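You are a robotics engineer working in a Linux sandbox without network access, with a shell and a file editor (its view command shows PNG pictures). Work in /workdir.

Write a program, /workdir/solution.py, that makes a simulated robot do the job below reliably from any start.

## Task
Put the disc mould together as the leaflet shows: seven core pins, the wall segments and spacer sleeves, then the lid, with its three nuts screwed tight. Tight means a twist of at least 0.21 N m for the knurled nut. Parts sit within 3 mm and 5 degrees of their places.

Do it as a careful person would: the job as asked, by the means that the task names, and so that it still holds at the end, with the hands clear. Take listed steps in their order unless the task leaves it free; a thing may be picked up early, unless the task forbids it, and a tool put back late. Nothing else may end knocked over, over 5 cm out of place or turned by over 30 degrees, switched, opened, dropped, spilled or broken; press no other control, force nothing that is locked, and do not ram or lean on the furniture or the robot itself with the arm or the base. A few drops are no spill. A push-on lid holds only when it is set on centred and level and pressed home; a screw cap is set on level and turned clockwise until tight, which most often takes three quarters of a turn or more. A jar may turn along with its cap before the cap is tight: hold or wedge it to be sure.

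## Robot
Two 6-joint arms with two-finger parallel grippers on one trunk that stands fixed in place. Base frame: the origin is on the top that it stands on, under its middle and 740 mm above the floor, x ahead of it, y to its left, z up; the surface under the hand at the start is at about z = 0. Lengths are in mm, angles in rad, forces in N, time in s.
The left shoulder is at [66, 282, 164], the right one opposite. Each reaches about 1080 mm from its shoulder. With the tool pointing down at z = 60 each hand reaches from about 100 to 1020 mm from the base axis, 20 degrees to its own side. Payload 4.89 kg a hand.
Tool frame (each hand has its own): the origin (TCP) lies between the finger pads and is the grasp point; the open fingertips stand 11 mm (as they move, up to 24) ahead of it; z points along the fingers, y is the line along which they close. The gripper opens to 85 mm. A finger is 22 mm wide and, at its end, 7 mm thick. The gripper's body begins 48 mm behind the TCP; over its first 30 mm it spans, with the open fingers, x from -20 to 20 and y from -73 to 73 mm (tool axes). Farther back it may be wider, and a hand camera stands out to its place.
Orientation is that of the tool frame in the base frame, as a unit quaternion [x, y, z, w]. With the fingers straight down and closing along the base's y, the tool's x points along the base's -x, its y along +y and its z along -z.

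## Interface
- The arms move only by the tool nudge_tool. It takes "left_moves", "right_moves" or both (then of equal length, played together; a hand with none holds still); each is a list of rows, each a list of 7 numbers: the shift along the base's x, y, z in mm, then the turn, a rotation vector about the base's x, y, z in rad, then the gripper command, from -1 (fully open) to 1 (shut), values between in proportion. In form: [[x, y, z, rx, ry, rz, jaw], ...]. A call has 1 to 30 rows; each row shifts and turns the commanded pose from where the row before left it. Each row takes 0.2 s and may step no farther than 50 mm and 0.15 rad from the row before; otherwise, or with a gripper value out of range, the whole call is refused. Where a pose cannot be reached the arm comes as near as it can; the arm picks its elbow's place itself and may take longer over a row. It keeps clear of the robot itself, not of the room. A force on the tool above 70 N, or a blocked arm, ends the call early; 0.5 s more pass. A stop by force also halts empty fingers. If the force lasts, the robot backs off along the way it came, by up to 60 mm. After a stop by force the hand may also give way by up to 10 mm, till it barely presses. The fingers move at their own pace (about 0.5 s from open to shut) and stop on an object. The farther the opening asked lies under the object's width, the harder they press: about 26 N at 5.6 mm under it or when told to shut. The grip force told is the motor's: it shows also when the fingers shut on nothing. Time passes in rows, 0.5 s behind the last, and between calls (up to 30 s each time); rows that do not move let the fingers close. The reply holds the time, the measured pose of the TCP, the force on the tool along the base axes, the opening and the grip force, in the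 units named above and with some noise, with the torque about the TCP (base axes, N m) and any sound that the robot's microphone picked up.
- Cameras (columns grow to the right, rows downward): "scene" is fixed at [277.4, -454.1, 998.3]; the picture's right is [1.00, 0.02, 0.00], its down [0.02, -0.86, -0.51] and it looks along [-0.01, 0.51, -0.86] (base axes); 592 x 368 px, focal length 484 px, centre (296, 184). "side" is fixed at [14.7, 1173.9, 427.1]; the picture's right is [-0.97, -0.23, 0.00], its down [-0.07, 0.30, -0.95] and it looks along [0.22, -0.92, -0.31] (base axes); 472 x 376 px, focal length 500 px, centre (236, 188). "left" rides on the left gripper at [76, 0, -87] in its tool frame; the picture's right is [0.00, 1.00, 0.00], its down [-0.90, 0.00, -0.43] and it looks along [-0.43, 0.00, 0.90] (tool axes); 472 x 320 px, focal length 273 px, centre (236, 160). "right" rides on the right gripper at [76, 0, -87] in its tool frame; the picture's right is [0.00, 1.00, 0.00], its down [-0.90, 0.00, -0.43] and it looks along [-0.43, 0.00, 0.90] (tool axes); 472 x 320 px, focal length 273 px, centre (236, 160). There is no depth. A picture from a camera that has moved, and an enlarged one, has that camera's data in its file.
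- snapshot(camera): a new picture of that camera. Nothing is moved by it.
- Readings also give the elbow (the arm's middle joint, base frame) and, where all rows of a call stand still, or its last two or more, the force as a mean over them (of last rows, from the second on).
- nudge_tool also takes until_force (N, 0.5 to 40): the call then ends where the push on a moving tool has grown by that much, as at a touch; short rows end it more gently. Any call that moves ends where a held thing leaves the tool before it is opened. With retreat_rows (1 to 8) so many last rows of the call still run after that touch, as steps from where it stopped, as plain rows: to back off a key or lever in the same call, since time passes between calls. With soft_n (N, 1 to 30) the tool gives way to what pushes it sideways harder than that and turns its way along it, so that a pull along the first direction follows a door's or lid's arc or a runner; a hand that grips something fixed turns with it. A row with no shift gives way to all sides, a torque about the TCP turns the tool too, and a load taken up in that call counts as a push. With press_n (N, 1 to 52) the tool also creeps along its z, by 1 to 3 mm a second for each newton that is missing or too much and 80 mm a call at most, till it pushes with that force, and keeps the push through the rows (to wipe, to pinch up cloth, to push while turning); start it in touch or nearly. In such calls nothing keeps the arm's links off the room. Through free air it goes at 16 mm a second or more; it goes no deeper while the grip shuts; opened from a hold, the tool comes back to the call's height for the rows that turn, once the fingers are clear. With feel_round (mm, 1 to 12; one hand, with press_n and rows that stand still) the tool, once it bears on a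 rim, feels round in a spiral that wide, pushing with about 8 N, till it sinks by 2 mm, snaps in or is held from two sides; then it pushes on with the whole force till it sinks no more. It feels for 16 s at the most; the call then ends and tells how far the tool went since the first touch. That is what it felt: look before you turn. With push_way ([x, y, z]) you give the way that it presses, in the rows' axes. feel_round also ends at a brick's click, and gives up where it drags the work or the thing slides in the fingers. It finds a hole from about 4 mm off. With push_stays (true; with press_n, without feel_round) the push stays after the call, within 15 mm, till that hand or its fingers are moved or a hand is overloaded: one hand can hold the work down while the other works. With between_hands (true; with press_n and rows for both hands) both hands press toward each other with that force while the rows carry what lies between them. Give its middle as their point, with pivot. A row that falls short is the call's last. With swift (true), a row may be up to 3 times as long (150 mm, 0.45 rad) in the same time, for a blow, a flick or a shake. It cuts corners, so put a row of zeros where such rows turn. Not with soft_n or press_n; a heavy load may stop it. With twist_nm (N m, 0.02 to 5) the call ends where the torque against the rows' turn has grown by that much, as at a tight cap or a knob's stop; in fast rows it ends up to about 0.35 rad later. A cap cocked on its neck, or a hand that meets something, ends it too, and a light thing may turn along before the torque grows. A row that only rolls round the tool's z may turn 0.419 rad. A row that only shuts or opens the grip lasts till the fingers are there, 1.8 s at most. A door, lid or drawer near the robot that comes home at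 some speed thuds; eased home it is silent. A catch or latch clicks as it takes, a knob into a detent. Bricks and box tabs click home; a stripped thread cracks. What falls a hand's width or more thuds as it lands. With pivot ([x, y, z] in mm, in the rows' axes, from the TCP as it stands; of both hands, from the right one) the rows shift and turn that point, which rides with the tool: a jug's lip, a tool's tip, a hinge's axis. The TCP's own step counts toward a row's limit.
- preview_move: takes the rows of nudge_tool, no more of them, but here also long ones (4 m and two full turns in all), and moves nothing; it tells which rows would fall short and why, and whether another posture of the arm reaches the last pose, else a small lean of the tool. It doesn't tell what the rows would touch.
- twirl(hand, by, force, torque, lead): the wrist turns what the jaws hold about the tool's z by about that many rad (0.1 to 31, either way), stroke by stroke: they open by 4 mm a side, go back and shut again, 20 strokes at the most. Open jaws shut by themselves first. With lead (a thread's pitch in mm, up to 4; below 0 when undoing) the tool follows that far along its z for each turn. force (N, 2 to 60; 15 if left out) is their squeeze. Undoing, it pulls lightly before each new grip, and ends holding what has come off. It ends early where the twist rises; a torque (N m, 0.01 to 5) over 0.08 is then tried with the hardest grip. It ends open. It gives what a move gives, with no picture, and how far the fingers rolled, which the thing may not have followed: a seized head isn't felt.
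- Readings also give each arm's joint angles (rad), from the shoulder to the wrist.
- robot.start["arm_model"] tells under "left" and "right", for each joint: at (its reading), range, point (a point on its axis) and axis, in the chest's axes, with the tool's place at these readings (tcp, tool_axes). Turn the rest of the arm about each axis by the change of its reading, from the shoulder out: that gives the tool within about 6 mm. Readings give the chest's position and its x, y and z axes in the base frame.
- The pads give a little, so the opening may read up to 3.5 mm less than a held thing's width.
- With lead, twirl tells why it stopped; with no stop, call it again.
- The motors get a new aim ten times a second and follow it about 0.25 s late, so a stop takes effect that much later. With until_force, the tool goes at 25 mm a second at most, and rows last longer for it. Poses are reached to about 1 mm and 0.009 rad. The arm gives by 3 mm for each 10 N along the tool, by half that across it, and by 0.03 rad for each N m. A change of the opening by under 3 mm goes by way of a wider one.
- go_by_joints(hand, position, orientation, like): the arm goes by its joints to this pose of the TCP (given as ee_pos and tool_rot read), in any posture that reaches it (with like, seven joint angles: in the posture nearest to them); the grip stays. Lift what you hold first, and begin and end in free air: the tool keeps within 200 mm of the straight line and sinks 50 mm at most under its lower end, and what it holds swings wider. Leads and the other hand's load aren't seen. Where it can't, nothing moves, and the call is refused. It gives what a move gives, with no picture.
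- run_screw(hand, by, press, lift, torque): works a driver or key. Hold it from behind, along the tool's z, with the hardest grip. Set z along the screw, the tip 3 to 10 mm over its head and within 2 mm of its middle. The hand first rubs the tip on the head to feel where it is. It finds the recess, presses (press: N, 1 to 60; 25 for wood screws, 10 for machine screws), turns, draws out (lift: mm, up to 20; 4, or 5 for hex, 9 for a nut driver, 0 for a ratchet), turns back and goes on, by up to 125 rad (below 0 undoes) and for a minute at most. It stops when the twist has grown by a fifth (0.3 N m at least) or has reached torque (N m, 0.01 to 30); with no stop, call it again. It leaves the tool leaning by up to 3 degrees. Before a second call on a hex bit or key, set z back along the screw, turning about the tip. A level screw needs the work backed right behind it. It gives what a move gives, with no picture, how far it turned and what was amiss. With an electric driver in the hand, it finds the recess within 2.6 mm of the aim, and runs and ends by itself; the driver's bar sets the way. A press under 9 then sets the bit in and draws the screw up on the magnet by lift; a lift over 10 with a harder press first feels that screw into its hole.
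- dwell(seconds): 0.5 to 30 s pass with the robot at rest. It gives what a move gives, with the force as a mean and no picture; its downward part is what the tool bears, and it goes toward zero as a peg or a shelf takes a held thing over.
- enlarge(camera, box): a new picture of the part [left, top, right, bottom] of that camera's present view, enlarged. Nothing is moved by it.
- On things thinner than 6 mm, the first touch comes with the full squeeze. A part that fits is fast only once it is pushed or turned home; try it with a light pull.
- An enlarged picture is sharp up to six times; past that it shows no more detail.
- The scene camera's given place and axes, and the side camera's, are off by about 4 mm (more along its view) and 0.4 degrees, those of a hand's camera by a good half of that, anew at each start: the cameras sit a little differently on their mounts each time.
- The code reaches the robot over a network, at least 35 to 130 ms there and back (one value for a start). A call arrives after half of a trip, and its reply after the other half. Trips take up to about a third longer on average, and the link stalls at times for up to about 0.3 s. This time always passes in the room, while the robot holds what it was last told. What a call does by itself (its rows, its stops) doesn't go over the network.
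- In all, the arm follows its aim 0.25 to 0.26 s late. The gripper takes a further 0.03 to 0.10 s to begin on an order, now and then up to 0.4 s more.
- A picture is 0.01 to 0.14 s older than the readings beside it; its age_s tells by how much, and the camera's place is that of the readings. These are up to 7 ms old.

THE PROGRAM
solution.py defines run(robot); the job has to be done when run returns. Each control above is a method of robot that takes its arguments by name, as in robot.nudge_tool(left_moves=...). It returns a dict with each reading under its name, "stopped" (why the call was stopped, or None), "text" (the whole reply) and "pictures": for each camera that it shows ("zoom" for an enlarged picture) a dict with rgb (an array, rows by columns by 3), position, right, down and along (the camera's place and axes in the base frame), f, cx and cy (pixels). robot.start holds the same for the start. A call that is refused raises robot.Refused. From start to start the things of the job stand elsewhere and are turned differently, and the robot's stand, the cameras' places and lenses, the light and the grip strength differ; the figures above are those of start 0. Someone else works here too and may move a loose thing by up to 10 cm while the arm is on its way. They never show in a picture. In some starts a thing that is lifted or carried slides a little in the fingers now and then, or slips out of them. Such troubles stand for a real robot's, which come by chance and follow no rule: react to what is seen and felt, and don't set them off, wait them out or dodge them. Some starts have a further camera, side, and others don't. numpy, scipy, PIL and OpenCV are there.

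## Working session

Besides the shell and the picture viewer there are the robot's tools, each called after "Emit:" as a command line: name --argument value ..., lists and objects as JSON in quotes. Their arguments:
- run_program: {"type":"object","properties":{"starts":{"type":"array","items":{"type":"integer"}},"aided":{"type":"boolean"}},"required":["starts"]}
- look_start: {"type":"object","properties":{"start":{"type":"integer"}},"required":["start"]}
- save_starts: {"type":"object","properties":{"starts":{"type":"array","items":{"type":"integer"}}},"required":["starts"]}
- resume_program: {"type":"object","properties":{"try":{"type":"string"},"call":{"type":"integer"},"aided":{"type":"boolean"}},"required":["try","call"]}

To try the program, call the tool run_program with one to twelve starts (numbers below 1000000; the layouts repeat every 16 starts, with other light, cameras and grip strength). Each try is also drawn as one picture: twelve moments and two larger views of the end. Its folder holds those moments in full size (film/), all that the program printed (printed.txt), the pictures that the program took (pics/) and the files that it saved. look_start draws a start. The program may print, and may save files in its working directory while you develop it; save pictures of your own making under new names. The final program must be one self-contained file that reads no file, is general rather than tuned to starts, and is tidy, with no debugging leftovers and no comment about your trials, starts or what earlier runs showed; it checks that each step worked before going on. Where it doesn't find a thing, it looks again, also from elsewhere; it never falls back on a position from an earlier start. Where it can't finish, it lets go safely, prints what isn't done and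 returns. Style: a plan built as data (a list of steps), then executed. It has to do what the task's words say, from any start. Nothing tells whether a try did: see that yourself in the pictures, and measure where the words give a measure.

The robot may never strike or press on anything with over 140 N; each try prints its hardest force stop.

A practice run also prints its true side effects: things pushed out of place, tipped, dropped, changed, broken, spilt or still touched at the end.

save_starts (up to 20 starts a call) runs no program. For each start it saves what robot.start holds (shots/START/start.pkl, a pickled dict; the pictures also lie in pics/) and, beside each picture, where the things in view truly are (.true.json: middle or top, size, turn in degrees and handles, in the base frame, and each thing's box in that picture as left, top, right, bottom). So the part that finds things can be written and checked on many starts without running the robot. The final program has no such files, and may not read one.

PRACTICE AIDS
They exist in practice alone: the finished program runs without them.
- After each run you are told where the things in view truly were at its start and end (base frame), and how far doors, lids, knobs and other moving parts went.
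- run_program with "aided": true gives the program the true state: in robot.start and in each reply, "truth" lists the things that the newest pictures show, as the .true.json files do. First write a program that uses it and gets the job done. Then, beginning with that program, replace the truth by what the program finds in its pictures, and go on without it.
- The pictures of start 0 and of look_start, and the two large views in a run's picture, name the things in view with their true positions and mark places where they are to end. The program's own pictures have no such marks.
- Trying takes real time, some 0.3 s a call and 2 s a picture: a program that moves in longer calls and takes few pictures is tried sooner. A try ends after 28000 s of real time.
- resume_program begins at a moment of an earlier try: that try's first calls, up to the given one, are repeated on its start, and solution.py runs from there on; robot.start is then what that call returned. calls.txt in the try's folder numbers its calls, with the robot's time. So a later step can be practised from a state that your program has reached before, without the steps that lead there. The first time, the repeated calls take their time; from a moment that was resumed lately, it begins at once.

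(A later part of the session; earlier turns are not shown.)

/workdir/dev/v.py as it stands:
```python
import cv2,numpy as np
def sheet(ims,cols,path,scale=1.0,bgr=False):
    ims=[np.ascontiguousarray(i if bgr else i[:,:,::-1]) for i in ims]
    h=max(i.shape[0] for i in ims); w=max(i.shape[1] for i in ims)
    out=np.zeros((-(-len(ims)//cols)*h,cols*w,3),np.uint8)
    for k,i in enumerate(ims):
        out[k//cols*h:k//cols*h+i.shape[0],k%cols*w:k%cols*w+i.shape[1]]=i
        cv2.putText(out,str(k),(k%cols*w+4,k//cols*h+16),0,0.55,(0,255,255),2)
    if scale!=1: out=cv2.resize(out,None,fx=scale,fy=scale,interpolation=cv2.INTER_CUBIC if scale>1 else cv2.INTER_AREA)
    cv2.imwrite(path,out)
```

Emit:
run_program --starts '[0,2,9,14]'

```text
start 0: the program ran to its end; ended at 59 s after 53 calls; force stops 0; side effects: none; picture: runs/007_start0/film.png
truly, at the start (base frame, mm): core pin middle [255.0, 14.0, 32.0], turned 90.0 degrees; core pin middle [255.0, -24.0, 32.0], turned 90.0 degrees; core pin middle [255.0, -62.0, 32.0], turned 90.0 degrees; core pin middle [255.0, -100.0, 32.0], turned 90.0 degrees; core pin middle [255.0, -138.0, 32.0], turned 90.0 degrees; core pin middle [255.0, -176.0, 32.0], turned 90.0 degrees; core pin middle [255.0, -214.0, 32.0], turned 90.0 degrees; wall segment middle [380.0, -49.0, 18.0], turned 139.0 degrees; spacer sleeve middle [193.0, -12.0, 18.0], turned 31.0 degrees; wall segment middle [108.0, -125.0, 18.0], turned 63.0 degrees; spacer sleeve middle [401.0, -186.0, 18.0], turned -110.0 degrees; wall segment middle [555.0, -137.0, 18.0], turned 136.0 degrees; spacer sleeve middle [519.0, 103.0, 18.0], turned -46.0 degrees; mould lid middle [409.0, 453.0, 19.0], turned 92.0 degrees; knurled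 nut middle [233.0, 99.0, 8.0], turned 102.0 degrees; knurled nut middle [214.0, 301.0, 8.0], turned -180.0 degrees
truly, at the end (base frame, mm): core pin middle [255.0, 14.0, 32.0], turned 90.0 degrees; core pin middle [255.0, -24.0, 32.0], turned 90.0 degrees; core pin middle [255.0, -62.0, 32.0], turned 90.0 degrees; core pin middle [255.0, -100.0, 32.0], turned 90.0 degrees; core pin middle [255.0, -138.0, 32.0], turned 90.0 degrees; core pin middle [255.0, -176.0, 32.0], turned 90.0 degrees; core pin middle [255.0, -214.0, 32.0], turned 90.0 degrees; wall segment middle [380.0, -49.0, 18.0], turned 139.0 degrees; spacer sleeve middle [193.0, -12.0, 18.0], turned 31.0 degrees; wall segment middle [108.0, -125.0, 18.0], turned 63.0 degrees; spacer sleeve middle [401.0, -186.0, 18.0], turned -110.0 degrees; wall segment middle [555.0, -137.0, 18.0], turned 136.0 degrees; spacer sleeve middle [519.0, 103.0, 18.0], turned -46.0 degrees; mould lid middle [409.0, 453.0, 19.0], turned 92.0 degrees; knurled nut middle [233.0, 99.0, 8.0], turned 102.0 degrees; knurled nut middle [214.0, 301.0, 8.0], turned -180.0 degrees
 [ 0.6 -2.2 -0.7] [ 1.4  2.4 -6. ] 
move [0. 0. 0.] 14.5 err [ 0.6 -2.2 -0.7] [ 1.4  2.4 -6. ] 
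move [0. 0. 0.] 15.3 err [ 0.6 -2.2 -0.7] [ 1.4  2.4 -6. ] 
move [0.4 0.  0. ] 16.1 err [ 1.1 -1.4 -0.8] [ 1.4  2.5 -3.6] 
move [0.4 0.  0. ] 16.9 err [ 0.9 -1.2  0.7] [ 1.4  2.5 -3.6] 
move [0.4 0.  0. ] 17.7 err [ 0.5 -1.2  0.5] [ 1.4  2.5 -3.6] 
move [0.4 0.  0. ] 18.5 err [ 0.8 -0.1  0.2] [ 1.4  2.4 -6. ] 
move [0.4 0.  0. ] 19.3 err [ 0.4 -0.1  0.3] [ 1.4  2.4 -6. ] 
move [0.4 0.  0. ] 20.1 err [ 0.  -0.1  0.3] [ 1.4  2.5 -3.6] 
move [0.4 0.  0. ] 20.9 err [ 0.8 -0.3 -0.8] [ 1.4  2.4 -6. ] 
move [0.4 0.  0. ] 21.6 err [ 0.2 -0.3 -0.6] [ 1.4  2.5 -3.6] 
move [-0.4  0.   0. ] 22.4 err [ 0.7 -0.2 -0.7] [ 1.4  2.5 -3.6] 
move [-0.4  0.   0. ] 23.2 err [ 1.1 -0.3 -0.7] [ 1.4  2.5 -3.6] 
move [-0.4  0.   0. ] 24.0 err [ 0.3  0.  -0.7] [ 1.4  2.5 -3.6] 
move [-0.4  0.   0. ] 24.8 err [ 0.8 -0.1 -0.7] [ 1.4  2.4 -6. ] 
move [-0.4  0.   0. ] 25.6 err [ 0.1 -0.1  0.3] [ 1.4  2.5 -3.6] 
move [-0.4  0.   0. ] 26.4 err [ 0.4  1.  -0.1] [ 1.4  2.5 -3.6] 
move [-0.4  0.   0. ] 27.1 err [0.3 0.1 0. ] [ 1.4  2.5 -3.6] 
move [-0.4  0.   0. ] 27.9 err [ 0.7  0.1 -0.1] [ 1.4  2.5 -3.6] 
move [ 0.  0. -5.] 28.7 err [ 0.1 -0.4 -0.7] [ 1.4  2.5 -3.6] 
move [ 0.  0. -5.] 29.5 err [ 0.1 -1.6 -0.5] [ 1.4  2.4 -6. ] 
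move [ 0.  0. -5.] 30.3 err [ 0.3 -0.7 -0.1] [ 1.4  2.5 -3.6] 
move [ 0.  0. -5.] 31.1 err [ 0.3 -0.8 -0.1] [ 1.4  2.5 -3.6] 
move [ 0.  0. -5.] 31.8 err [ 0.3 -0.2  0. ] [ 1.4  2.5 -3.6] 
move [ 0.  0. -5.] 32.6 err [0.5 0.  0.6] [ 1.4  2.5 -3.6] 
move [ 0.  0. -5.] 33.5 err [0.  0.  0.5] [-1.   3.9 -3.6] 
move [ 0.  0. -5.] 34.3 err [1.2 0.1 0.2] [ 1.4  2.4 -6. ] 
move [80. 50.  0.] 36.7 err [-0.8 -0.9 -0.1] [-1.6  5.8 -3.6] 
move [  0.   0. -30.] 38.6 err [ 0.  -0.4  0.2] [ 1.4  2.5 -3.6] 
move [-60.  50.   0.] 40.6 err [0.2 2.1 0.3] [-2.4  1.4 -6. ] 
move [  0.   0. -30.] 42.6 err [ 0.2  0.4 -0.6] [ 1.4  2.5 -3.6] 
move [80. 50.  0.] 45.0 err [ 1.1  1.8 -1.9] [-1.6  5.8 -3.6] 
move [  0.   0. -30.] 47.0 err [ 0.7 -0.2 -0.6] [ 1.4  2.5 -3.6] 
move [-60.  50.   0.] 48.9 err [-0.1  0.4 -1.4] [-2.5  1.4 -3.6] 
move [  0.   0. -30.] 50.9 err [ 0.3  0.  -0.7] [ 1.4  2.5 -3.6] 
move [80. 50.  0.] 53.3 err [-0.5  0.2  0.5] [-1.6  5.8 -3.6] 
move [  0.   0. -30.] 55.3 err [ 0.2 -1.1 -0.6] [ 1.4  2.4 -6. ] 
move [-60.  50.   0.] 57.2 err [-2.  -2.2 -1.3] [-5.8 -1.6  4.7] 
move [  0.   0. -30.] 59.2 err [ 0.4 -0.2 -0.5] [-0.5  1.9  4.7] 
real 1797877677.836732 1797877731.63926

start 2: the program ran to its end; ended at 60 s after 53 calls; force stops 0; side effects: none; picture: runs/007_start2/film.png
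truly, at the start (base frame, mm): core pin middle [255.0, -86.0, 32.0], turned 90.0 degrees; core pin middle [255.0, -124.0, 32.0], turned 90.0 degrees; core pin middle [255.0, -162.0, 32.0], turned 90.0 degrees; core pin middle [255.0, -200.0, 32.0], turned 90.0 degrees; core pin middle [255.0, -238.0, 32.0], turned 90.0 degrees; core pin middle [255.0, -276.0, 32.0], turned 90.0 degrees; core pin middle [255.0, -314.0, 32.0], turned 90.0 degrees; wall segment middle [121.0, -109.0, 18.0], turned 56.0 degrees; spacer sleeve middle [237.0, -403.0, 18.0], turned 46.0 degrees; wall segment middle [382.0, -390.0, 18.0], turned -11.0 degrees; spacer sleeve middle [644.0, -287.0, 18.0], turned 143.0 degrees; wall segment middle [366.0, -205.0, 18.0], turned -60.0 degrees; spacer sleeve middle [310.0, -55.0, 18.0], turned 33.0 degrees; mould lid middle [460.0, 481.0, 19.0], turned 51.0 degrees; knurled nut middle [195.0, 39.0, 8.0], turned -68.0 degrees; knurled nut middle [385.0, 291.0, 8.0], turned -72.0 degrees
truly, at the end (base frame, mm): core pin middle [255.0, -86.0, 32.0], turned 90.0 degrees; core pin middle [255.0, -124.0, 32.0], turned 90.0 degrees; core pin middle [255.0, -162.0, 32.0], turned 90.0 degrees; core pin middle [255.0, -200.0, 32.0], turned 90.0 degrees; core pin middle [255.0, -238.0, 32.0], turned 90.0 degrees; core pin middle [255.0, -276.0, 32.0], turned 90.0 degrees; core pin middle [255.0, -314.0, 32.0], turned 90.0 degrees; wall segment middle [121.0, -109.0, 18.0], turned 56.0 degrees; spacer sleeve middle [237.0, -403.0, 18.0], turned 46.0 degrees; wall segment middle [382.0, -390.0, 18.0], turned -11.0 degrees; spacer sleeve middle [644.0, -287.0, 18.0], turned 143.0 degrees; wall segment middle [366.0, -205.0, 18.0], turned -60.0 degrees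; spacer sleeve middle [310.0, -55.0, 18.0], turned 33.0 degrees; mould lid middle [460.0, 481.0, 19.0], turned 51.0 degrees; knurled nut middle [195.0, 39.0, 8.0], turned -68.0 degrees; knurled nut middle [385.0, 291.0, 8.0], turned -72.0 degrees
0.] 15.8 err [2.3 1.1 2.1] [ 1.9  0.5 -3.6] 
move [0. 0. 0.] 16.6 err [2.3 1.1 2.1] [ 1.9  0.5 -3.6] 
move [0. 0. 0.] 17.4 err [2.3 1.1 2.1] [ 1.9  0.5 -3.6] 
move [0.4 0.  0. ] 18.1 err [2.  0.1 1.8] [ 1.9  0.5 -3.6] 
move [0.4 0.  0. ] 18.9 err [1.6 0.1 0.7] [ 1.9  0.5 -3.6] 
move [0.4 0.  0. ] 19.6 err [1.2 0.1 0.8] [ 1.9  0.5 -3.6] 
move [0.4 0.  0. ] 20.4 err [0.8 0.1 0.8] [ 1.9  0.5 -3.6] 
move [0.4 0.  0. ] 21.1 err [ 0.3  0.2 -0.4] [ 1.9  0.5 -3.6] 
move [0.4 0.  0. ] 21.9 err [-0.1  0.2 -0.2] [ 1.9  0.5 -3.6] 
move [0.4 0.  0. ] 22.7 err [ 0.6  0.1 -0.3] [ 1.9  0.5 -3.6] 
move [0.4 0.  0. ] 23.4 err [ 0.1  0.1 -0.2] [ 1.9  0.5 -3.6] 
move [-0.4  0.   0. ] 24.2 err [ 0.5  0.1 -0.3] [ 1.9  0.5 -3.6] 
move [-0.4  0.   0. ] 24.9 err [ 0.9  0.1 -0.3] [ 1.9  0.5 -3.6] 
move [-0.4  0.   0. ] 25.7 err [ 0.3  0.1 -0.2] [ 1.9  0.5 -3.6] 
move [-0.4  0.   0. ] 26.4 err [ 0.7  0.  -0.2] [ 1.9  0.5 -3.6] 
move [-0.4  0.   0. ] 27.2 err [ 0.1  0.2 -0.2] [ 1.9  0.5 -3.6] 
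move [-0.4  0.   0. ] 28.0 err [-0.5  0.1 -0.4] [ 1.9  0.5 -3.6] 
move [-0.4  0.   0. ] 28.7 err [-0.1  0.1 -0.5] [ 1.9  0.5 -3.6] 
move [-0.4  0.   0. ] 29.5 err [-0.6  0.  -0.3] [ 1.9  0.5 -3.6] 
move [ 0.  0. -5.] 30.3 err [-0.6 -0.2  0.3] [ 1.9  0.5 -3.6] 
move [ 0.  0. -5.] 31.0 err [-0.7  0.  -0.5] [ 1.9  0.5 -3.6] 
move [ 0.  0. -5.] 31.8 err [-0.8  0.1 -0.8] [ 1.9  0.5 -3.6] 
move [ 0.  0. -5.] 32.5 err [-0.3  0.4 -0.1] [ 1.9  0.5 -3.6] 
move [ 0.  0. -5.] 33.3 err [-0.1 -0.1 -0.3] [ 1.9  0.5 -3.6] 
move [ 0.  0. -5.] 34.1 err [-0.2 -0.3 -0.5] [ 1.9  0.5 -3.6] 
move [ 0.  0. -5.] 34.8 err [-0.4 -0.2  0.2] [ 1.9  0.5 -3.6] 
move [ 0.  0. -5.] 35.6 err [ 0.4  0.  -0.3] [ 1.9  0.5 -3.6] 
move [80. 50.  0.] 37.9 err [0.9 0.2 0.8] [-1.   3.9 -3.6] 
move [  0.   0. -30.] 39.9 err [0.  0.5 0.3] [ 1.9  0.5 -3.6] 
move [-60.  50.   0.] 41.8 err [ 0.1 -0.2  0.4] [-1.9 -0.5 -3.6] 
move [  0.   0. -30.] 43.7 err [-0.4  0.  -0.6] [ 1.9  0.5 -3.6] 
move [80. 50.  0.] 46.0 err [-1.2  0.9 -0.2] [-1.   3.9 -3.6] 
move [  0.   0. -30.] 48.0 err [0.4 0.4 0.1] [ 1.9  0.5 -3.6] 
move [-60.  50.   0.] 49.9 err [-0.5 -0.8  0.1] [-1.9 -0.5 -3.6] 
move [  0.   0. -30.] 51.9 err [ 1.  -0.3 -0.6] [ 1.9  0.5 -3.6] 
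move [80. 50.  0.] 54.2 err [ 2.6  0.9 -1.8] [-1.   3.9 -3.6] 
move [  0.   0. -30.] 56.1 err [ 0.  -0.4 -0.6] [ 1.9  0.5 -3.6] 
move [-60.  50.   0.] 58.1 err [-0.2  0.1  0.6] [-1.9 -0.5 -3.6] 
move [  0.   0. -30.] 60.0 err [ 0.3  0.3 -0.9] [ 1.9  0.5 -3.6] 
real 1797877677.8397434 1797877730.5776913

start 9: the program ran to its end; ended at 61 s after 53 calls; force stops 0; side effects: none; picture: runs/007_start9/film.png
truly, at the start (base frame, mm): core pin middle [255.0, -386.0, 32.0], turned 90.0 degrees; core pin middle [255.0, -424.0, 32.0], turned 90.0 degrees; core pin middle [255.0, -462.0, 32.0], turned 90.0 degrees; core pin middle [255.0, -500.0, 32.0], turned 90.0 degrees; core pin middle [255.0, -538.0, 32.0], turned 90.0 degrees; core pin middle [255.0, -576.0, 32.0], turned 90.0 degrees; core pin middle [255.0, -614.0, 32.0], turned 90.0 degrees; wall segment middle [214.0, -147.0, 18.0], turned -105.0 degrees; spacer sleeve middle [47.0, -587.0, 18.0], turned 34.0 degrees; wall segment middle [392.0, -456.0, 18.0], turned 87.0 degrees; spacer sleeve middle [468.0, -646.0, 18.0], turned -126.0 degrees; wall segment middle [637.0, -490.0, 18.0], turned 11.0 degrees; spacer sleeve middle [469.0, -536.0, 18.0], turned -139.0 degrees; mould lid middle [409.0, 118.0, 19.0], turned -105.0 degrees; knurled nut middle [184.0, -393.0, 8.0], turned -117.0 degrees; knurled nut middle [214.0, 154.0, 8.0], turned -25.0 degrees
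truly, at the end (base frame, mm): core pin middle [255.0, -386.0, 32.0], turned 90.0 degrees; core pin middle [255.0, -424.0, 32.0], turned 90.0 degrees; core pin middle [255.0, -462.0, 32.0], turned 90.0 degrees; core pin middle [255.0, -500.0, 32.0], turned 90.0 degrees; core pin middle [255.0, -538.0, 32.0], turned 90.0 degrees; core pin middle [255.0, -576.0, 32.0], turned 90.0 degrees; core pin middle [255.0, -614.0, 32.0], turned 90.0 degrees; wall segment middle [214.0, -147.0, 18.0], turned -105.0 degrees; spacer sleeve middle [47.0, -587.0, 18.0], turned 34.0 degrees; wall segment middle [392.0, -456.0, 18.0], turned 87.0 degrees; spacer sleeve middle [468.0, -646.0, 18.0], turned -126.0 degrees; wall segment middle [637.0, -490.0, 18.0], turned 11.0 degrees; spacer sleeve middle [469.0, -536.0, 18.0], turned -139.0 degrees; mould lid middle [409.0, 118.0, 19.0], turned -105.0 degrees; knurled nut middle [184.0, -393.0, 8.0], turned -117.0 degrees; knurled nut middle [214.0, 154.0, 8.0], turned -25.0 degrees
.8] [ 0.   0.  -3.6] 
move [0. 0. 0.] 16.6 err [-0.7 -2.6 -2.8] [ 0.   0.  -3.6] 
move [0. 0. 0.] 17.3 err [-0.7 -2.6 -2.8] [ 0.   0.  -3.6] 
move [0.4 0.  0. ] 18.1 err [-1.1 -2.6 -2.8] [ 0.   0.  -3.6] 
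move [0.4 0.  0. ] 18.9 err [-1.1 -1.8 -1.9] [ 0.   0.  -3.6] 
move [0.4 0.  0. ] 19.7 err [-0.4 -1.4 -1.2] [ 0.   0.  -3.6] 
move [0.4 0.  0. ] 20.5 err [-0.8 -1.4 -1.1] [ 0.   0.  -3.6] 
move [0.4 0.  0. ] 21.3 err [-0.8 -0.4 -1.2] [ 0.   0.  -3.6] 
move [0.4 0.  0. ] 22.1 err [-1.1 -0.4 -1.1] [ 0.   0.  -3.6] 
move [0.4 0.  0. ] 22.9 err [-0.5 -0.8 -1.1] [ 0.   0.  -3.6] 
move [0.4 0.  0. ] 23.6 err [ 0.1 -1.1 -1.1] [ 0.   0.  -3.6] 
move [-0.4  0.   0. ] 24.4 err [-0.5 -0.7  0. ] [ 0.   0.  -3.6] 
move [-0.4  0.   0. ] 25.2 err [-0.6  0.5 -0.2] [ 0.   0.  -3.6] 
move [-0.4  0.   0. ] 26.0 err [-0.2  0.5 -0.1] [ 0.   0.  -3.6] 
move [-0.4  0.   0. ] 26.8 err [ 0.2  0.5 -0.1] [ 0.   0.  -3.6] 
move [-0.4  0.   0. ] 27.6 err [-0.3  0.  -0.4] [ 0.   0.  -3.6] 
move [-0.4  0.   0. ] 28.4 err [ 0.2  0.  -0.5] [ 0.   0.  -3.6] 
move [-0.4  0.   0. ] 29.1 err [-0.2  0.5 -0.6] [ 0.   0.  -3.6] 
move [-0.4  0.   0. ] 29.9 err [0.3 0.4 0.8] [ 0.   0.  -3.6] 
move [ 0.  0. -5.] 30.7 err [-0.4 -0.2 -0.3] [ 0.   0.  -3.6] 
move [ 0.  0. -5.] 31.5 err [-0.2 -0.3  0. ] [-0.5  1.9 -3.6] 
move [ 0.  0. -5.] 32.3 err [ 0.4 -0.3 -0.6] [ 0.   0.  -3.6] 
move [ 0.  0. -5.] 33.1 err [ 0.1 -0.5 -1.3] [-0.5  1.9 -3.6] 
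move [ 0.  0. -5.] 33.9 err [-0.4 -1.7 -0.8] [ 0.   0.  -3.6] 
move [ 0.  0. -5.] 34.7 err [-0.3 -1.  -0.5] [ 0.   0.  -3.6] 
move [ 0.  0. -5.] 35.5 err [-0.3 -1.3 -0.9] [-0.5  1.9 -3.6] 
move [ 0.  0. -5.] 36.2 err [ 0.3 -0.8 -0.3] [ 0.   0.  -3.6] 
move [80. 50.  0.] 38.6 err [-0.9 -2.  -1.1] [-4.9  2.8 -1.6] 
move [  0.   0. -30.] 40.6 err [-1.2 -0.1 -0.5] [ 0.   0.  -3.6] 
move [-60.  50.   0.] 42.6 err [-2.3 -1.3 -1.3] [-3.9 -1.  -3.6] 
move [  0.   0. -30.] 44.6 err [ 0.2 -0.3 -0.2] [-0.5  1.9 -3.6] 
move [80. 50.  0.] 47.1 err [-1.8  0.4 -2.3] [-4.9  2.8 -1.6] 
move [  0.   0. -30.] 49.1 err [-0.2 -0.4 -0.6] [ 0.   0.  -3.6] 
move [-60.  50.   0.] 51.1 err [-0.4 -0.5 -1. ] [-3.9 -1.  -3.6] 
move [  0.   0. -30.] 53.1 err [ 0.  -0.7  0.1] [-0.5  1.9 -3.6] 
move [80. 50.  0.] 55.4 err [ 0.7 -0.7  0.2] [-1.   3.9 -1.6] 
move [  0.   0. -30.] 57.4 err [ 0.1 -0.1 -0.3] [ 0.   0.  -3.6] 
move [-60.  50.   0.] 59.4 err [ 1.3 -1.2 -1. ] [-3.9 -1.  -3.6] 
move [  0.   0. -30.] 61.4 err [ 0.3 -0.9 -0.5] [ 0.   0.  -3.6] 
real 1797877679.415598 1797877734.4589038

start 14: the program ran to its end; ended at 62 s after 53 calls; force stops 0; side effects: none; picture: runs/007_start14/film.png
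truly, at the start (base frame, mm): core pin middle [255.0, -36.0, 32.0], turned 90.0 degrees; core pin middle [255.0, -74.0, 32.0], turned 90.0 degrees; core pin middle [255.0, -112.0, 32.0], turned 90.0 degrees; core pin middle [255.0, -150.0, 32.0], turned 90.0 degrees; core pin middle [255.0, -188.0, 32.0], turned 90.0 degrees; core pin middle [255.0, -226.0, 32.0], turned 90.0 degrees; core pin middle [255.0, -264.0, 32.0], turned 90.0 degrees; wall segment middle [340.0, -82.0, 18.0], turned -89.0 degrees; spacer sleeve middle [69.0, 61.0, 18.0], turned 97.0 degrees; wall segment middle [523.0, -161.0, 18.0], turned -169.0 degrees; spacer sleeve middle [183.0, -191.0, 18.0], turned 83.0 degrees; wall segment middle [365.0, -377.0, 18.0], turned 150.0 degrees; spacer sleeve middle [627.0, -264.0, 18.0], turned 67.0 degrees; mould lid middle [396.0, 442.0, 19.0], turned -80.0 degrees; knurled nut middle [221.0, 505.0, 8.0], turned 29.0 degrees; knurled nut middle [129.0, 200.0, 8.0], turned -129.0 degrees
truly, at the end (base frame, mm): core pin middle [255.0, -36.0, 32.0], turned 90.0 degrees; core pin middle [255.0, -74.0, 32.0], turned 90.0 degrees; core pin middle [255.0, -112.0, 32.0], turned 90.0 degrees; core pin middle [255.0, -150.0, 32.0], turned 90.0 degrees; core pin middle [255.0, -188.0, 32.0], turned 90.0 degrees; core pin middle [255.0, -226.0, 32.0], turned 90.0 degrees; core pin middle [255.0, -264.0, 32.0], turned 90.0 degrees; wall segment middle [340.0, -82.0, 18.0], turned -89.0 degrees; spacer sleeve middle [69.0, 61.0, 18.0], turned 97.0 degrees; wall segment middle [523.0, -161.0, 18.0], turned -169.0 degrees; spacer sleeve middle [183.0, -191.0, 18.0], turned 83.0 degrees; wall segment middle [365.0, -377.0, 18.0], turned 150.0 degrees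; spacer sleeve middle [627.0, -264.0, 18.0], turned 67.0 degrees; mould lid middle [396.0, 442.0, 19.0], turned -80.0 degrees; knurled nut middle [221.0, 505.0, 8.0], turned 29.0 degrees; knurled nut middle [129.0, 200.0, 8.0], turned -129.0 degrees
.9 err [-0.6 -0.9  1.2] [1.9 0.5 0.3] 
move [0. 0. 0.] 16.6 err [-0.5 -0.9  1.3] [ 2.4 -1.4  0.3] 
move [0. 0. 0.] 17.4 err [-0.5 -0.9  1.3] [ 2.4 -1.4  0.3] 
move [0. 0. 0.] 18.2 err [-0.5 -0.9  1.3] [ 2.4 -1.4  0.3] 
move [0.4 0.  0. ] 19.0 err [-1.  -0.9  1.3] [1.9 0.5 0.3] 
move [0.4 0.  0. ] 19.8 err [-0.4 -1.1  0.1] [1.9 0.5 0.3] 
move [0.4 0.  0. ] 20.6 err [ 0.1 -1.2  0.1] [1.9 0.5 0.3] 
move [0.4 0.  0. ] 21.3 err [-0.4 -1.1  0.1] [ 2.4 -1.4  0.3] 
move [0.4 0.  0. ] 22.1 err [ 0.4 -1.1  0.1] [1.9 0.5 0.3] 
move [0.4 0.  0. ] 22.9 err [-0.1 -1.1  0.2] [ 2.4 -1.4  0.3] 
move [0.4 0.  0. ] 23.6 err [ 0.5 -1.   0.1] [1.9 0.5 0.3] 
move [0.4 0.  0. ] 24.4 err [ 0.  -0.9  0.2] [ 2.4 -1.4  0.3] 
move [-0.4  0.   0. ] 25.2 err [0.5 0.2 0.3] [1.9 0.5 0.3] 
move [-0.4  0.   0. ] 26.0 err [-0.2  0.1  0.1] [ 2.4 -1.4  0.3] 
move [-0.4  0.   0. ] 26.8 err [0.3 0.1 0. ] [1.9 0.5 0.3] 
move [-0.4  0.   0. ] 27.6 err [0.6 0.1 0. ] [1.9 0.5 0.3] 
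move [-0.4  0.   0. ] 28.3 err [ 0.1 -0.1  0. ] [ 2.4 -1.4  0.3] 
move [-0.4  0.   0. ] 29.1 err [ 0.6 -0.1  0. ] [1.9 0.5 0.3] 
move [-0.4  0.   0. ] 29.9 err [ 0.4 -0.1 -0.2] [ 2.4 -1.4  0.3] 
move [-0.4  0.   0. ] 30.7 err [ 0.8 -0.2 -0.2] [1.9 0.5 0.3] 
move [ 0.  0. -5.] 31.4 err [-0.3  0.   0.3] [1.9 0.5 0.3] 
move [ 0.  0. -5.] 32.2 err [-0.4  0.1 -0.6] [1.9 0.5 0.3] 
move [ 0.  0. -5.] 33.0 err [-0.3  0.1 -0.2] [1.9 0.5 0.3] 
move [ 0.  0. -5.] 33.8 err [-0.4  0.1  0. ] [1.9 0.5 0.3] 
move [ 0.  0. -5.] 34.6 err [-0.3 -0.7  0.3] [ 2.4 -1.4  0.3] 
move [ 0.  0. -5.] 35.3 err [-0.1 -1.1 -0.4] [1.9 0.5 0.3] 
move [ 0.  0. -5.] 36.1 err [-0.3 -0.9 -0.7] [1.9 0.5 0.3] 
move [ 0.  0. -5.] 36.9 err [-0.3  0.1 -0.6] [1.9 0.5 0.3] 
move [80. 50.  0.] 39.3 err [ 0.7 -0.6 -2.3] [-1.   3.9  0.3] 
move [  0.   0. -30.] 41.2 err [-0.3 -0.1  0.1] [1.9 0.5 0.3] 
move [-60.  50.   0.] 43.4 err [-0.8  0.3  1. ] [ 0.5 -1.9  0.3] 
move [  0.   0. -30.] 45.3 err [ 0.  -0.3 -0.7] [1.9 0.5 0.3] 
move [80. 50.  0.] 47.7 err [-0.4 -0.9 -1. ] [-1.   3.9  0.3] 
move [  0.   0. -30.] 49.7 err [ 0.4 -0.7 -0.5] [1.9 0.5 0.3] 
move [-60.  50.   0.] 51.6 err [-0.5 -0.4 -1. ] [-1.4 -2.4  0.3] 
move [  0.   0. -30.] 53.6 err [ 1.3  0.  -0.8] [1.9 0.5 0.3] 
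move [80. 50.  0.] 56.0 err [-0.4  0.5 -0.1] [1.4 2.4 0.3] 
move [  0.   0. -30.] 57.9 err [ 0.5 -0.1 -0.6] [1.9 0.5 0.3] 
move [-60.  50.   0.] 59.9 err [-0.4 -1.  -2. ] [-1.4 -2.4  0.3] 
move [  0.   0. -30.] 61.9 err [ 0.4  0.  -1.1] [1.9 0.5 0.3] 
real 1797877678.2380033 1797877734.3748431
```

```bash
cd /workdir; ls runs; tail -qn1 runs/*/printed.txt | grep real; paste <(cut -c1-70 runs/007_start0/printed.txt) <(cut -c1-70 runs/008_start2/printed.txt | sed 's/.*err//') <(cut -c1-70 runs/009_start9/printed.txt| sed 's/.*err//')
```

```text
002_start1
003_start0
004_start0
005_start0
006_start0
007_start0
007_start14
007_start2
007_start9
real 1797877677.836732 1797877731.63926
real 1797877678.2380033 1797877734.3748431
real 1797877677.8397434 1797877730.5776913
real 1797877679.415598 1797877734.4589038
move [-121.6  316.5   23.1] 2.2 err [ 2.7  1.5 -2.5] [-10.2  -0.7   2.		
move [-290.  200.    0.] 4.5 err [ 0.6  0.  -1.5] [0. 0. 0.] 		
move [-340. -190.    0.] 6.9 err [ 0.6 -0.4 -3.7] [ 4.2 -7.4  3.6] 		
[-2.934, -0.274, 0.0, 1.805, 1.524, 1.566, -0.314] [174.3, 403.0, 575.		
move [-197.  -157.    58.3] 8.8 err [ 0.2  1.2 -1.6] [ 4. -6.  0.] 		
move [   0.  550. -130.] 12.2 err [ 0.1 -1.9 -0.7] [-1.   3.9 -3.6] 		
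move [0. 0. 0.] 13.0 err [ 0.6 -2.2 -0.6] [ 1.4  2.4 -6. ] 		
move [0. 0. 0.] 13.8 err [ 0.6 -2.2 -0.7] [ 1.4  2.4 -6. ] 		
move [0. 0. 0.] 14.5 err [ 0.6 -2.2 -0.7] [ 1.4  2.4 -6. ] 		
move [0. 0. 0.] 15.3 err [ 0.6 -2.2 -0.7] [ 1.4  2.4 -6. ] 		
move [0.4 0.  0. ] 16.1 err [ 1.1 -1.4 -0.8] [ 1.4  2.5 -3.6] 		
move [0.4 0.  0. ] 16.9 err [ 0.9 -1.2  0.7] [ 1.4  2.5 -3.6] 		
move [0.4 0.  0. ] 17.7 err [ 0.5 -1.2  0.5] [ 1.4  2.5 -3.6] 		
move [0.4 0.  0. ] 18.5 err [ 0.8 -0.1  0.2] [ 1.4  2.4 -6. ] 		
move [0.4 0.  0. ] 19.3 err [ 0.4 -0.1  0.3] [ 1.4  2.4 -6. ] 		
move [0.4 0.  0. ] 20.1 err [ 0.  -0.1  0.3] [ 1.4  2.5 -3.6] 		
move [0.4 0.  0. ] 20.9 err [ 0.8 -0.3 -0.8] [ 1.4  2.4 -6. ] 		
move [0.4 0.  0. ] 21.6 err [ 0.2 -0.3 -0.6] [ 1.4  2.5 -3.6] 		
move [-0.4  0.   0. ] 22.4 err [ 0.7 -0.2 -0.7] [ 1.4  2.5 -3.6] 		
move [-0.4  0.   0. ] 23.2 err [ 1.1 -0.3 -0.7] [ 1.4  2.5 -3.6] 		
move [-0.4  0.   0. ] 24.0 err [ 0.3  0.  -0.7] [ 1.4  2.5 -3.6] 		
move [-0.4  0.   0. ] 24.8 err [ 0.8 -0.1 -0.7] [ 1.4  2.4 -6. ] 		
move [-0.4  0.   0. ] 25.6 err [ 0.1 -0.1  0.3] [ 1.4  2.5 -3.6] 		
move [-0.4  0.   0. ] 26.4 err [ 0.4  1.  -0.1] [ 1.4  2.5 -3.6] 		
move [-0.4  0.   0. ] 27.1 err [0.3 0.1 0. ] [ 1.4  2.5 -3.6] 		
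move [-0.4  0.   0. ] 27.9 err [ 0.7  0.1 -0.1] [ 1.4  2.5 -3.6] 		
move [ 0.  0. -5.] 28.7 err [ 0.1 -0.4 -0.7] [ 1.4  2.5 -3.6] 		
move [ 0.  0. -5.] 29.5 err [ 0.1 -1.6 -0.5] [ 1.4  2.4 -6. ] 		
move [ 0.  0. -5.] 30.3 err [ 0.3 -0.7 -0.1] [ 1.4  2.5 -3.6] 		
move [ 0.  0. -5.] 31.1 err [ 0.3 -0.8 -0.1] [ 1.4  2.5 -3.6] 		
move [ 0.  0. -5.] 31.8 err [ 0.3 -0.2  0. ] [ 1.4  2.5 -3.6] 		
move [ 0.  0. -5.] 32.6 err [0.5 0.  0.6] [ 1.4  2.5 -3.6] 		
move [ 0.  0. -5.] 33.5 err [0.  0.  0.5] [-1.   3.9 -3.6] 		
move [ 0.  0. -5.] 34.3 err [1.2 0.1 0.2] [ 1.4  2.4 -6. ] 		
move [80. 50.  0.] 36.7 err [-0.8 -0.9 -0.1] [-1.6  5.8 -3.6] 		
move [  0.   0. -30.] 38.6 err [ 0.  -0.4  0.2] [ 1.4  2.5 -3.6] 		
move [-60.  50.   0.] 40.6 err [0.2 2.1 0.3] [-2.4  1.4 -6. ] 		
move [  0.   0. -30.] 42.6 err [ 0.2  0.4 -0.6] [ 1.4  2.5 -3.6] 		
move [80. 50.  0.] 45.0 err [ 1.1  1.8 -1.9] [-1.6  5.8 -3.6] 		
move [  0.   0. -30.] 47.0 err [ 0.7 -0.2 -0.6] [ 1.4  2.5 -3.6] 		
move [-60.  50.   0.] 48.9 err [-0.1  0.4 -1.4] [-2.5  1.4 -3.6] 		
move [  0.   0. -30.] 50.9 err [ 0.3  0.  -0.7] [ 1.4  2.5 -3.6] 		
move [80. 50.  0.] 53.3 err [-0.5  0.2  0.5] [-1.6  5.8 -3.6] 		
move [  0.   0. -30.] 55.3 err [ 0.2 -1.1 -0.6] [ 1.4  2.4 -6. ] 		
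move [-60.  50.   0.] 57.2 err [-2.  -2.2 -1.3] [-5.8 -1.6  4.7] 		
move [  0.   0. -30.] 59.2 err [ 0.4 -0.2 -0.5] [-0.5  1.9  4.7] 		
real 1797877677.836732 1797877731.63926		cut: runs/008_start2/printed.txt: No such file or directory
cut: runs/009_start9/printed.txt: No such file or directory
```

```bash
cd /workdir
cat > solution.py <<'EOF'
import numpy as np, time, pickle
from scipy.spatial.transform import Rotation as Rot
np.set_printoptions(precision=1, suppress=True, linewidth=200)
def run(robot):
    S = {'r': robot.start}; J={'left':-1,'right':-1}
    cmd = {h: (np.array(robot.start[h+'_ee_pos']), Rot.from_quat(robot.start[h+'_tool_rot'])) for h in J}
    log=[]; f=open('log.txt','w')
    def pose(h): r=S['r']; return np.array(r[h+'_ee_pos']), Rot.from_quat(r[h+'_tool_rot'])
    def rep(h,tag):
        r=S['r']; print(tag,r['time'],np.array(r[h+'_ee_pos']),'q7',r[h+'_joint angles'][-1],'F',r[h+'_contact_force'],'T',r[h+'_wrist_torque'],'w',r[h+'_width'],r[h+'_finger_force'],r['stopped'],{k:v for k,v in r.items() if not k.startswith(('left','right','chest','text','pictures','time','stopped','truth'))},file=f,flush=True)
    def go(h, pos, R=None, w=None, still=0, step=45, tag=None, **kw):
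        p0,R0 = cmd[h]
        if w is not None: J[h]=1-2*w/85
        R = R0 if R is None else R
        d = np.array(pos)-p0; rv = (R*R0.inv()).as_rotvec()
        n = int(max(np.linalg.norm(d)/step, np.linalg.norm(rv)/0.14))+1
        S['r'] = robot.nudge_tool(**{h+'_moves': [list(map(float,list(d/n)+list(rv/n)+[J[h]]))]*n+[[0,0,0,0,0,0,J[h]]]*still},**kw)
        cmd[h]=(np.array(pos,float),R)
        if S['r']['stopped']:
            cmd[h]=pose(h) if 'measured' in S['r']['stopped'] else (np.array([pos[0],pos[1],pose(h)[0][2]]),R)
        if tag or S['r']['stopped']: rep(h,tag)
    def grip(h,w,tag='grip'):
        J[h]=1-2*w/85; S['r']=robot.nudge_tool(**{h+'_moves':[[0,0,0,0,0,0,J[h]]]}); rep(h,tag)
    def pic(h,tag,box=(118,130,354,290)):
        z=robot.enlarge(camera=h,box=list(box)); log.append((tag,h,None,S['r'],z['pictures']['zoom']))
    def up(h,z=140): p=cmd[h][0]; go(h,[p[0],p[1],z],step=25,tag='up')
    D = Rot.from_quat([0,1,0,0])
    def Y(a): return Rot.from_rotvec([0,0,np.radians(a)])*D
    def U(a): return np.array([np.cos(np.radians(a)),np.sin(np.radians(a)),0])
    Z=np.array([0,0,1.]); C=np.array([380,200,0.])
    h='left'
    def side(P,tag,k=6):
        c=robot.start['pictures']['scene']; v=np.array(P)-c['position']; u=c['cx']+c['f']*(v@c['right'])/(v@c['along']); w=c['cy']+c['f']*(v@c['down'])/(v@c['along'])
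        z=robot.enlarge(camera='scene',box=[int(u-40),int(w-27),int(u+40),int(w+27)]); log.append((tag,h,None,S['r'],z['pictures']['zoom']))
    go('right',[450,-500,300])
    for (x,y),slot,a in (((519,103),0,0),((193,-12),120,30),((401,-186),240,60)):
        P=np.array([x,y,0.]); R=Y(a)
        go(h,P+140*Z,R,w=40); go(h,P+70*Z,R); go(h,P+42*Z,step=5); grip(h,0); up(h)
        H=C+113*U(slot); go(h,H+140*Z,R); go(h,H+50*Z,step=5,until_force=10,tag='in'); grip(h,30); up(h)
    P=np.array([427.7,453.6,0.]); go(h,P+150*Z,Y(2),w=60); go(h,P+70*Z); go(h,P+40*Z,step=5); grip(h,0); up(h)
    go(h,C+150*Z,Y(-60)); go(h,C+80*Z,step=5,until_force=10,tag='in'); grip(h,60); up(h)
    for (x,y),slot,off,tq in (((233,99),240,[0,0,0],.25),((358,613),0,[0,1.5,0],.35)):
        P=np.array([x,y,0.]); R=Y(0)
        go(h,P+140*Z,R,w=50); go(h,P+60*Z,R); go(h,P+27*Z,step=5); grip(h,0); up(h); pic(h,'nut')
        H=C+113*U(slot)+off; go(h,H+140*Z,R); go(h,H+108*Z,R,step=5,tag='over'); pic(h,'nut')
        go(h,H+80*Z,step=3,until_force=4,tag='in'); pic(h,'nut'); side(H+70*Z,'s')
        for k in range(7):
            S['r']=robot.twirl(hand=h,by=[3,6,12,25,25,25,25][k],lead=1.25,torque=tq); rep(h,'twirl'); pic(h,'nut')
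            if S['r']['stopped']: break
        side(H+70*Z,'s')
        cmd[h]=pose(h); J[h]=1-2*45/85
        up(h)
    pickle.dump(log,open('log.pkl','wb'))
EOF
```

```text
(no output)
```

Emit:
run_program --starts '[16]' --aided true

```text
start 16: the program ran to its end; ended at 364 s after 81 calls; force stops 0; side effects: none; picture: runs/008_start16/film.png
truly, at the start (base frame, mm): core pin middle [255.0, 14.0, 32.0], turned 90.0 degrees; core pin middle [255.0, -24.0, 32.0], turned 90.0 degrees; core pin middle [255.0, -62.0, 32.0], turned 90.0 degrees; core pin middle [255.0, -100.0, 32.0], turned 90.0 degrees; core pin middle [255.0, -138.0, 32.0], turned 90.0 degrees; core pin middle [255.0, -176.0, 32.0], turned 90.0 degrees; core pin middle [255.0, -214.0, 32.0], turned 90.0 degrees; wall segment middle [380.0, -49.0, 18.0], turned 139.0 degrees; spacer sleeve middle [193.0, -12.0, 18.0], turned 31.0 degrees; wall segment middle [108.0, -125.0, 18.0], turned 63.0 degrees; spacer sleeve middle [401.0, -186.0, 18.0], turned -110.0 degrees; wall segment middle [555.0, -137.0, 18.0], turned 136.0 degrees; spacer sleeve middle [519.0, 103.0, 18.0], turned -46.0 degrees; mould lid middle [409.0, 453.0, 19.0], turned 92.0 degrees; knurled nut middle [233.0, 99.0, 8.0], turned 102.0 degrees; knurled nut middle [214.0, 301.0, 8.0], turned -180.0 degrees
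truly, at the end (base frame, mm): core pin middle [255.0, 14.0, 32.0], turned 90.0 degrees; core pin middle [255.0, -24.0, 32.0], turned 90.0 degrees; core pin middle [255.0, -62.0, 32.0], turned 90.0 degrees; core pin middle [255.0, -100.0, 32.0], turned 90.0 degrees; core pin middle [255.0, -138.0, 32.0], turned 90.0 degrees; core pin middle [255.0, -176.0, 32.0], turned 90.0 degrees; core pin middle [255.0, -214.0, 32.0], turned 90.0 degrees; wall segment middle [380.0, -49.0, 18.0], turned 139.0 degrees; spacer sleeve middle [323.0, 297.0, 32.0], turned 32.0 degrees; wall segment middle [108.0, -125.0, 18.0], turned 63.0 degrees; spacer sleeve middle [323.0, 102.0, 32.0], turned -109.0 degrees; wall segment middle [555.0, -137.0, 18.0], turned 136.0 degrees; spacer sleeve middle [493.0, 201.0, 32.0], turned -46.0 degrees; mould lid middle [370.0, 217.0, 69.0], turned 30.0 degrees; knurled nut middle [323.0, 102.0, 64.0], turned 71.0 degrees; knurled nut middle [214.0, 301.0, 8.0], turned -180.0 degrees
```

```bash
cd /workdir; d=$(ls -d runs/*_start16|tail -1); sed -e 's/; the commanded pose now.*{/{/' -e 's/the force on the tool changed by as much as was asked/TOUCH/' -e 's/None {}//' -e 's/ (left hand)//' $d/log.txt | grep -v '^up' | cut -c1-330; python3 -c "
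import pickle,sys,numpy as np
sys.path.insert(0,'dev')
from v import *
L=pickle.load(open('$d/log.pkl','rb'))
sheet([cv2.resize(c['rgb'],(354,240)) for t,h,_,r,c in L][:24],5,'dev/a.png')
"
```

```text
grip 7.6 [518.7 102.1  41.8] q7 0.363 F [-0.6, -0.8, 0.0] T [-0.03, 0.02, -0.01] w 19.8 30.8 
in 14.6 [493.8 200.6  55.6] q7 0.188 F [-0.3, -0.2, 0.0] T [0.0, 0.02, 0.02] w 19.8 30.7 stopped in row 19: TOUCH{}
grip 15.6 [493.7 201.3  55.6] q7 0.187 F [-0.5, 0.5, 0.8] T [-0.02, -0.01, -0.02] w 29.9 0.0 
grip 23.1 [193.9 -11.3  42.1] q7 1.489 F [-1.0, 0.3, 0.8] T [-0.02, 0.0, 0.01] w 20.0 31.4 
in 31.2 [324.1 297.5  55.6] q7 0.475 F [0.1, -0.6, -0.2] T [0.0, -0.03, 0.02] w 20.0 31.0 stopped in row 19: TOUCH{}
grip 32.1 [324.1 296.7  55.8] q7 0.478 F [1.1, 0.1, 0.4] T [-0.01, -0.01, 0.0] w 30.1 0.0 
grip 41.6 [ 401.8 -186.3   41.4] q7 1.911 F [1.1, 0.1, 2.1] T [-0.01, -0.07, 0.01] w 19.6 30.6 
in 49.6 [323.2 101.9  55.3] q7 1.595 F [0.9, 1.3, 0.0] T [-0.01, -0.05, 0.02] w 19.6 30.6 stopped in row 19: TOUCH{}
grip 50.6 [323.2 101.9  55.2] q7 1.595 F [0.0, 0.2, 1.0] T [0.01, -0.03, 0.01] w 29.7 0.0 
grip 58.4 [428.  453.5  39.8] q7 -0.428 F [-0.7, 1.1, 0.8] T [-0.29, -0.04, -0.04] w 37.5 31.4 
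in 65.8 [379.6 200.2  89.9] q7 -0.792 F [-0.8, 0.3, -1.6] T [0.13, -0.09, -0.02] w 37.5 30.7 stopped in row 15: TOUCH{}
grip 66.8 [378.8 200.5  89.7] q7 -0.792 F [0.0, 0.4, 0.6] T [-0.01, 0.02, -0.01] w 59.9 0.1 
grip 74.0 [232.   99.2  27.3] q7 0.705 F [0.0, 0.2, 0.2] T [0.03, 0.01, -0.03] w 30.1 30.9 
over 78.7 [322.4 101.5 107.7] q7 0.553 F [0.0, -0.1, -0.8] T [-0.03, 0.0, 0.01] w 30.1 30.7 
in 80.9 [322.3 102.2  90.9] q7 0.552 F [0.6, 0.9, 0.0] T [0.02, -0.03, -0.01] w 29.7 30.8 stopped in row 8: TOUCH{}
twirl 89.1 [324.7 102.4  90.3] q7 -2.452 F [0.8, -1.0, -0.2] T [0.01, -0.01, 0.01] w 44.6 0.0 None {'fingers rolled': 3.002, 'strokes': 2}
twirl 115.8 [323.7 102.1  88.8] q7 -2.178 F [-0.1, 0.3, 0.8] T [0.03, 0.0, 0.01] w 44.6 0.0 None {'fingers rolled': 6.004, 'strokes': 3}
twirl 164.3 [323.3 101.7  86.7] q7 -1.599 F [0.0, 0.0, 0.5] T [0.04, -0.01, 0.01] w 44.6 0.1 None {'fingers rolled': 12.008, 'strokes': 5}
twirl 224.4 [323.6 101.9  83.7] q7 -2.637 F [-0.5, 0.1, 0.1] T [0.03, 0.02, 0.0] w 44.6 0.0 None {'fingers rolled': 16.755, 'strokes': 6}
twirl 245.0 [323.7 102.   83.7] q7 -0.044 F [0.0, -0.2, 0.0] T [0.05, 0.04, 0.02] w 44.6 0.0 the twist at the wrist rose to the torque asked for {'fingers rolled': 0.367, 'strokes': 2}
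grip 253.1 [358.1 613.4  27.1] q7 -0.962 F [-0.9, 0.2, 0.2] T [0.01, 0.01, 0.02] w 30.1 31.0 
over 259.2 [493.3 202.9 108.5] q7 0.188 F [0.8, -0.1, -0.5] T [0.01, -0.01, 0.02] w 30.1 30.5 
in 260.8 [494.  201.5 100.2] q7 0.19 F [0.1, -0.7, 0.0] T [-0.01, 0.05, 0.0] w 30.1 31.0 stopped in row 5: TOUCH{}
twirl 276.8 [492.9 199.9 100.1] q7 -0.709 F [-0.1, -0.7, -0.8] T [-0.03, 0.0, 0.01] w 44.9 0.0 None {'fingers rolled': 3.002, 'strokes': 3}
twirl 304.6 [493.  199.9  98.9] q7 -0.433 F [0.0, -0.4, -1.2] T [-0.01, -0.02, 0.04] w 44.9 0.0 None {'fingers rolled': 6.004, 'strokes': 4}
twirl 362.4 [492.5 198.9  99.9] q7 0.445 F [0.0, 0.3, 0.3] T [0.03, -0.02, 0.01] w 0.0 22.3 the grip shut on nothing {'fingers rolled': 11.694, 'strokes': 5}
```

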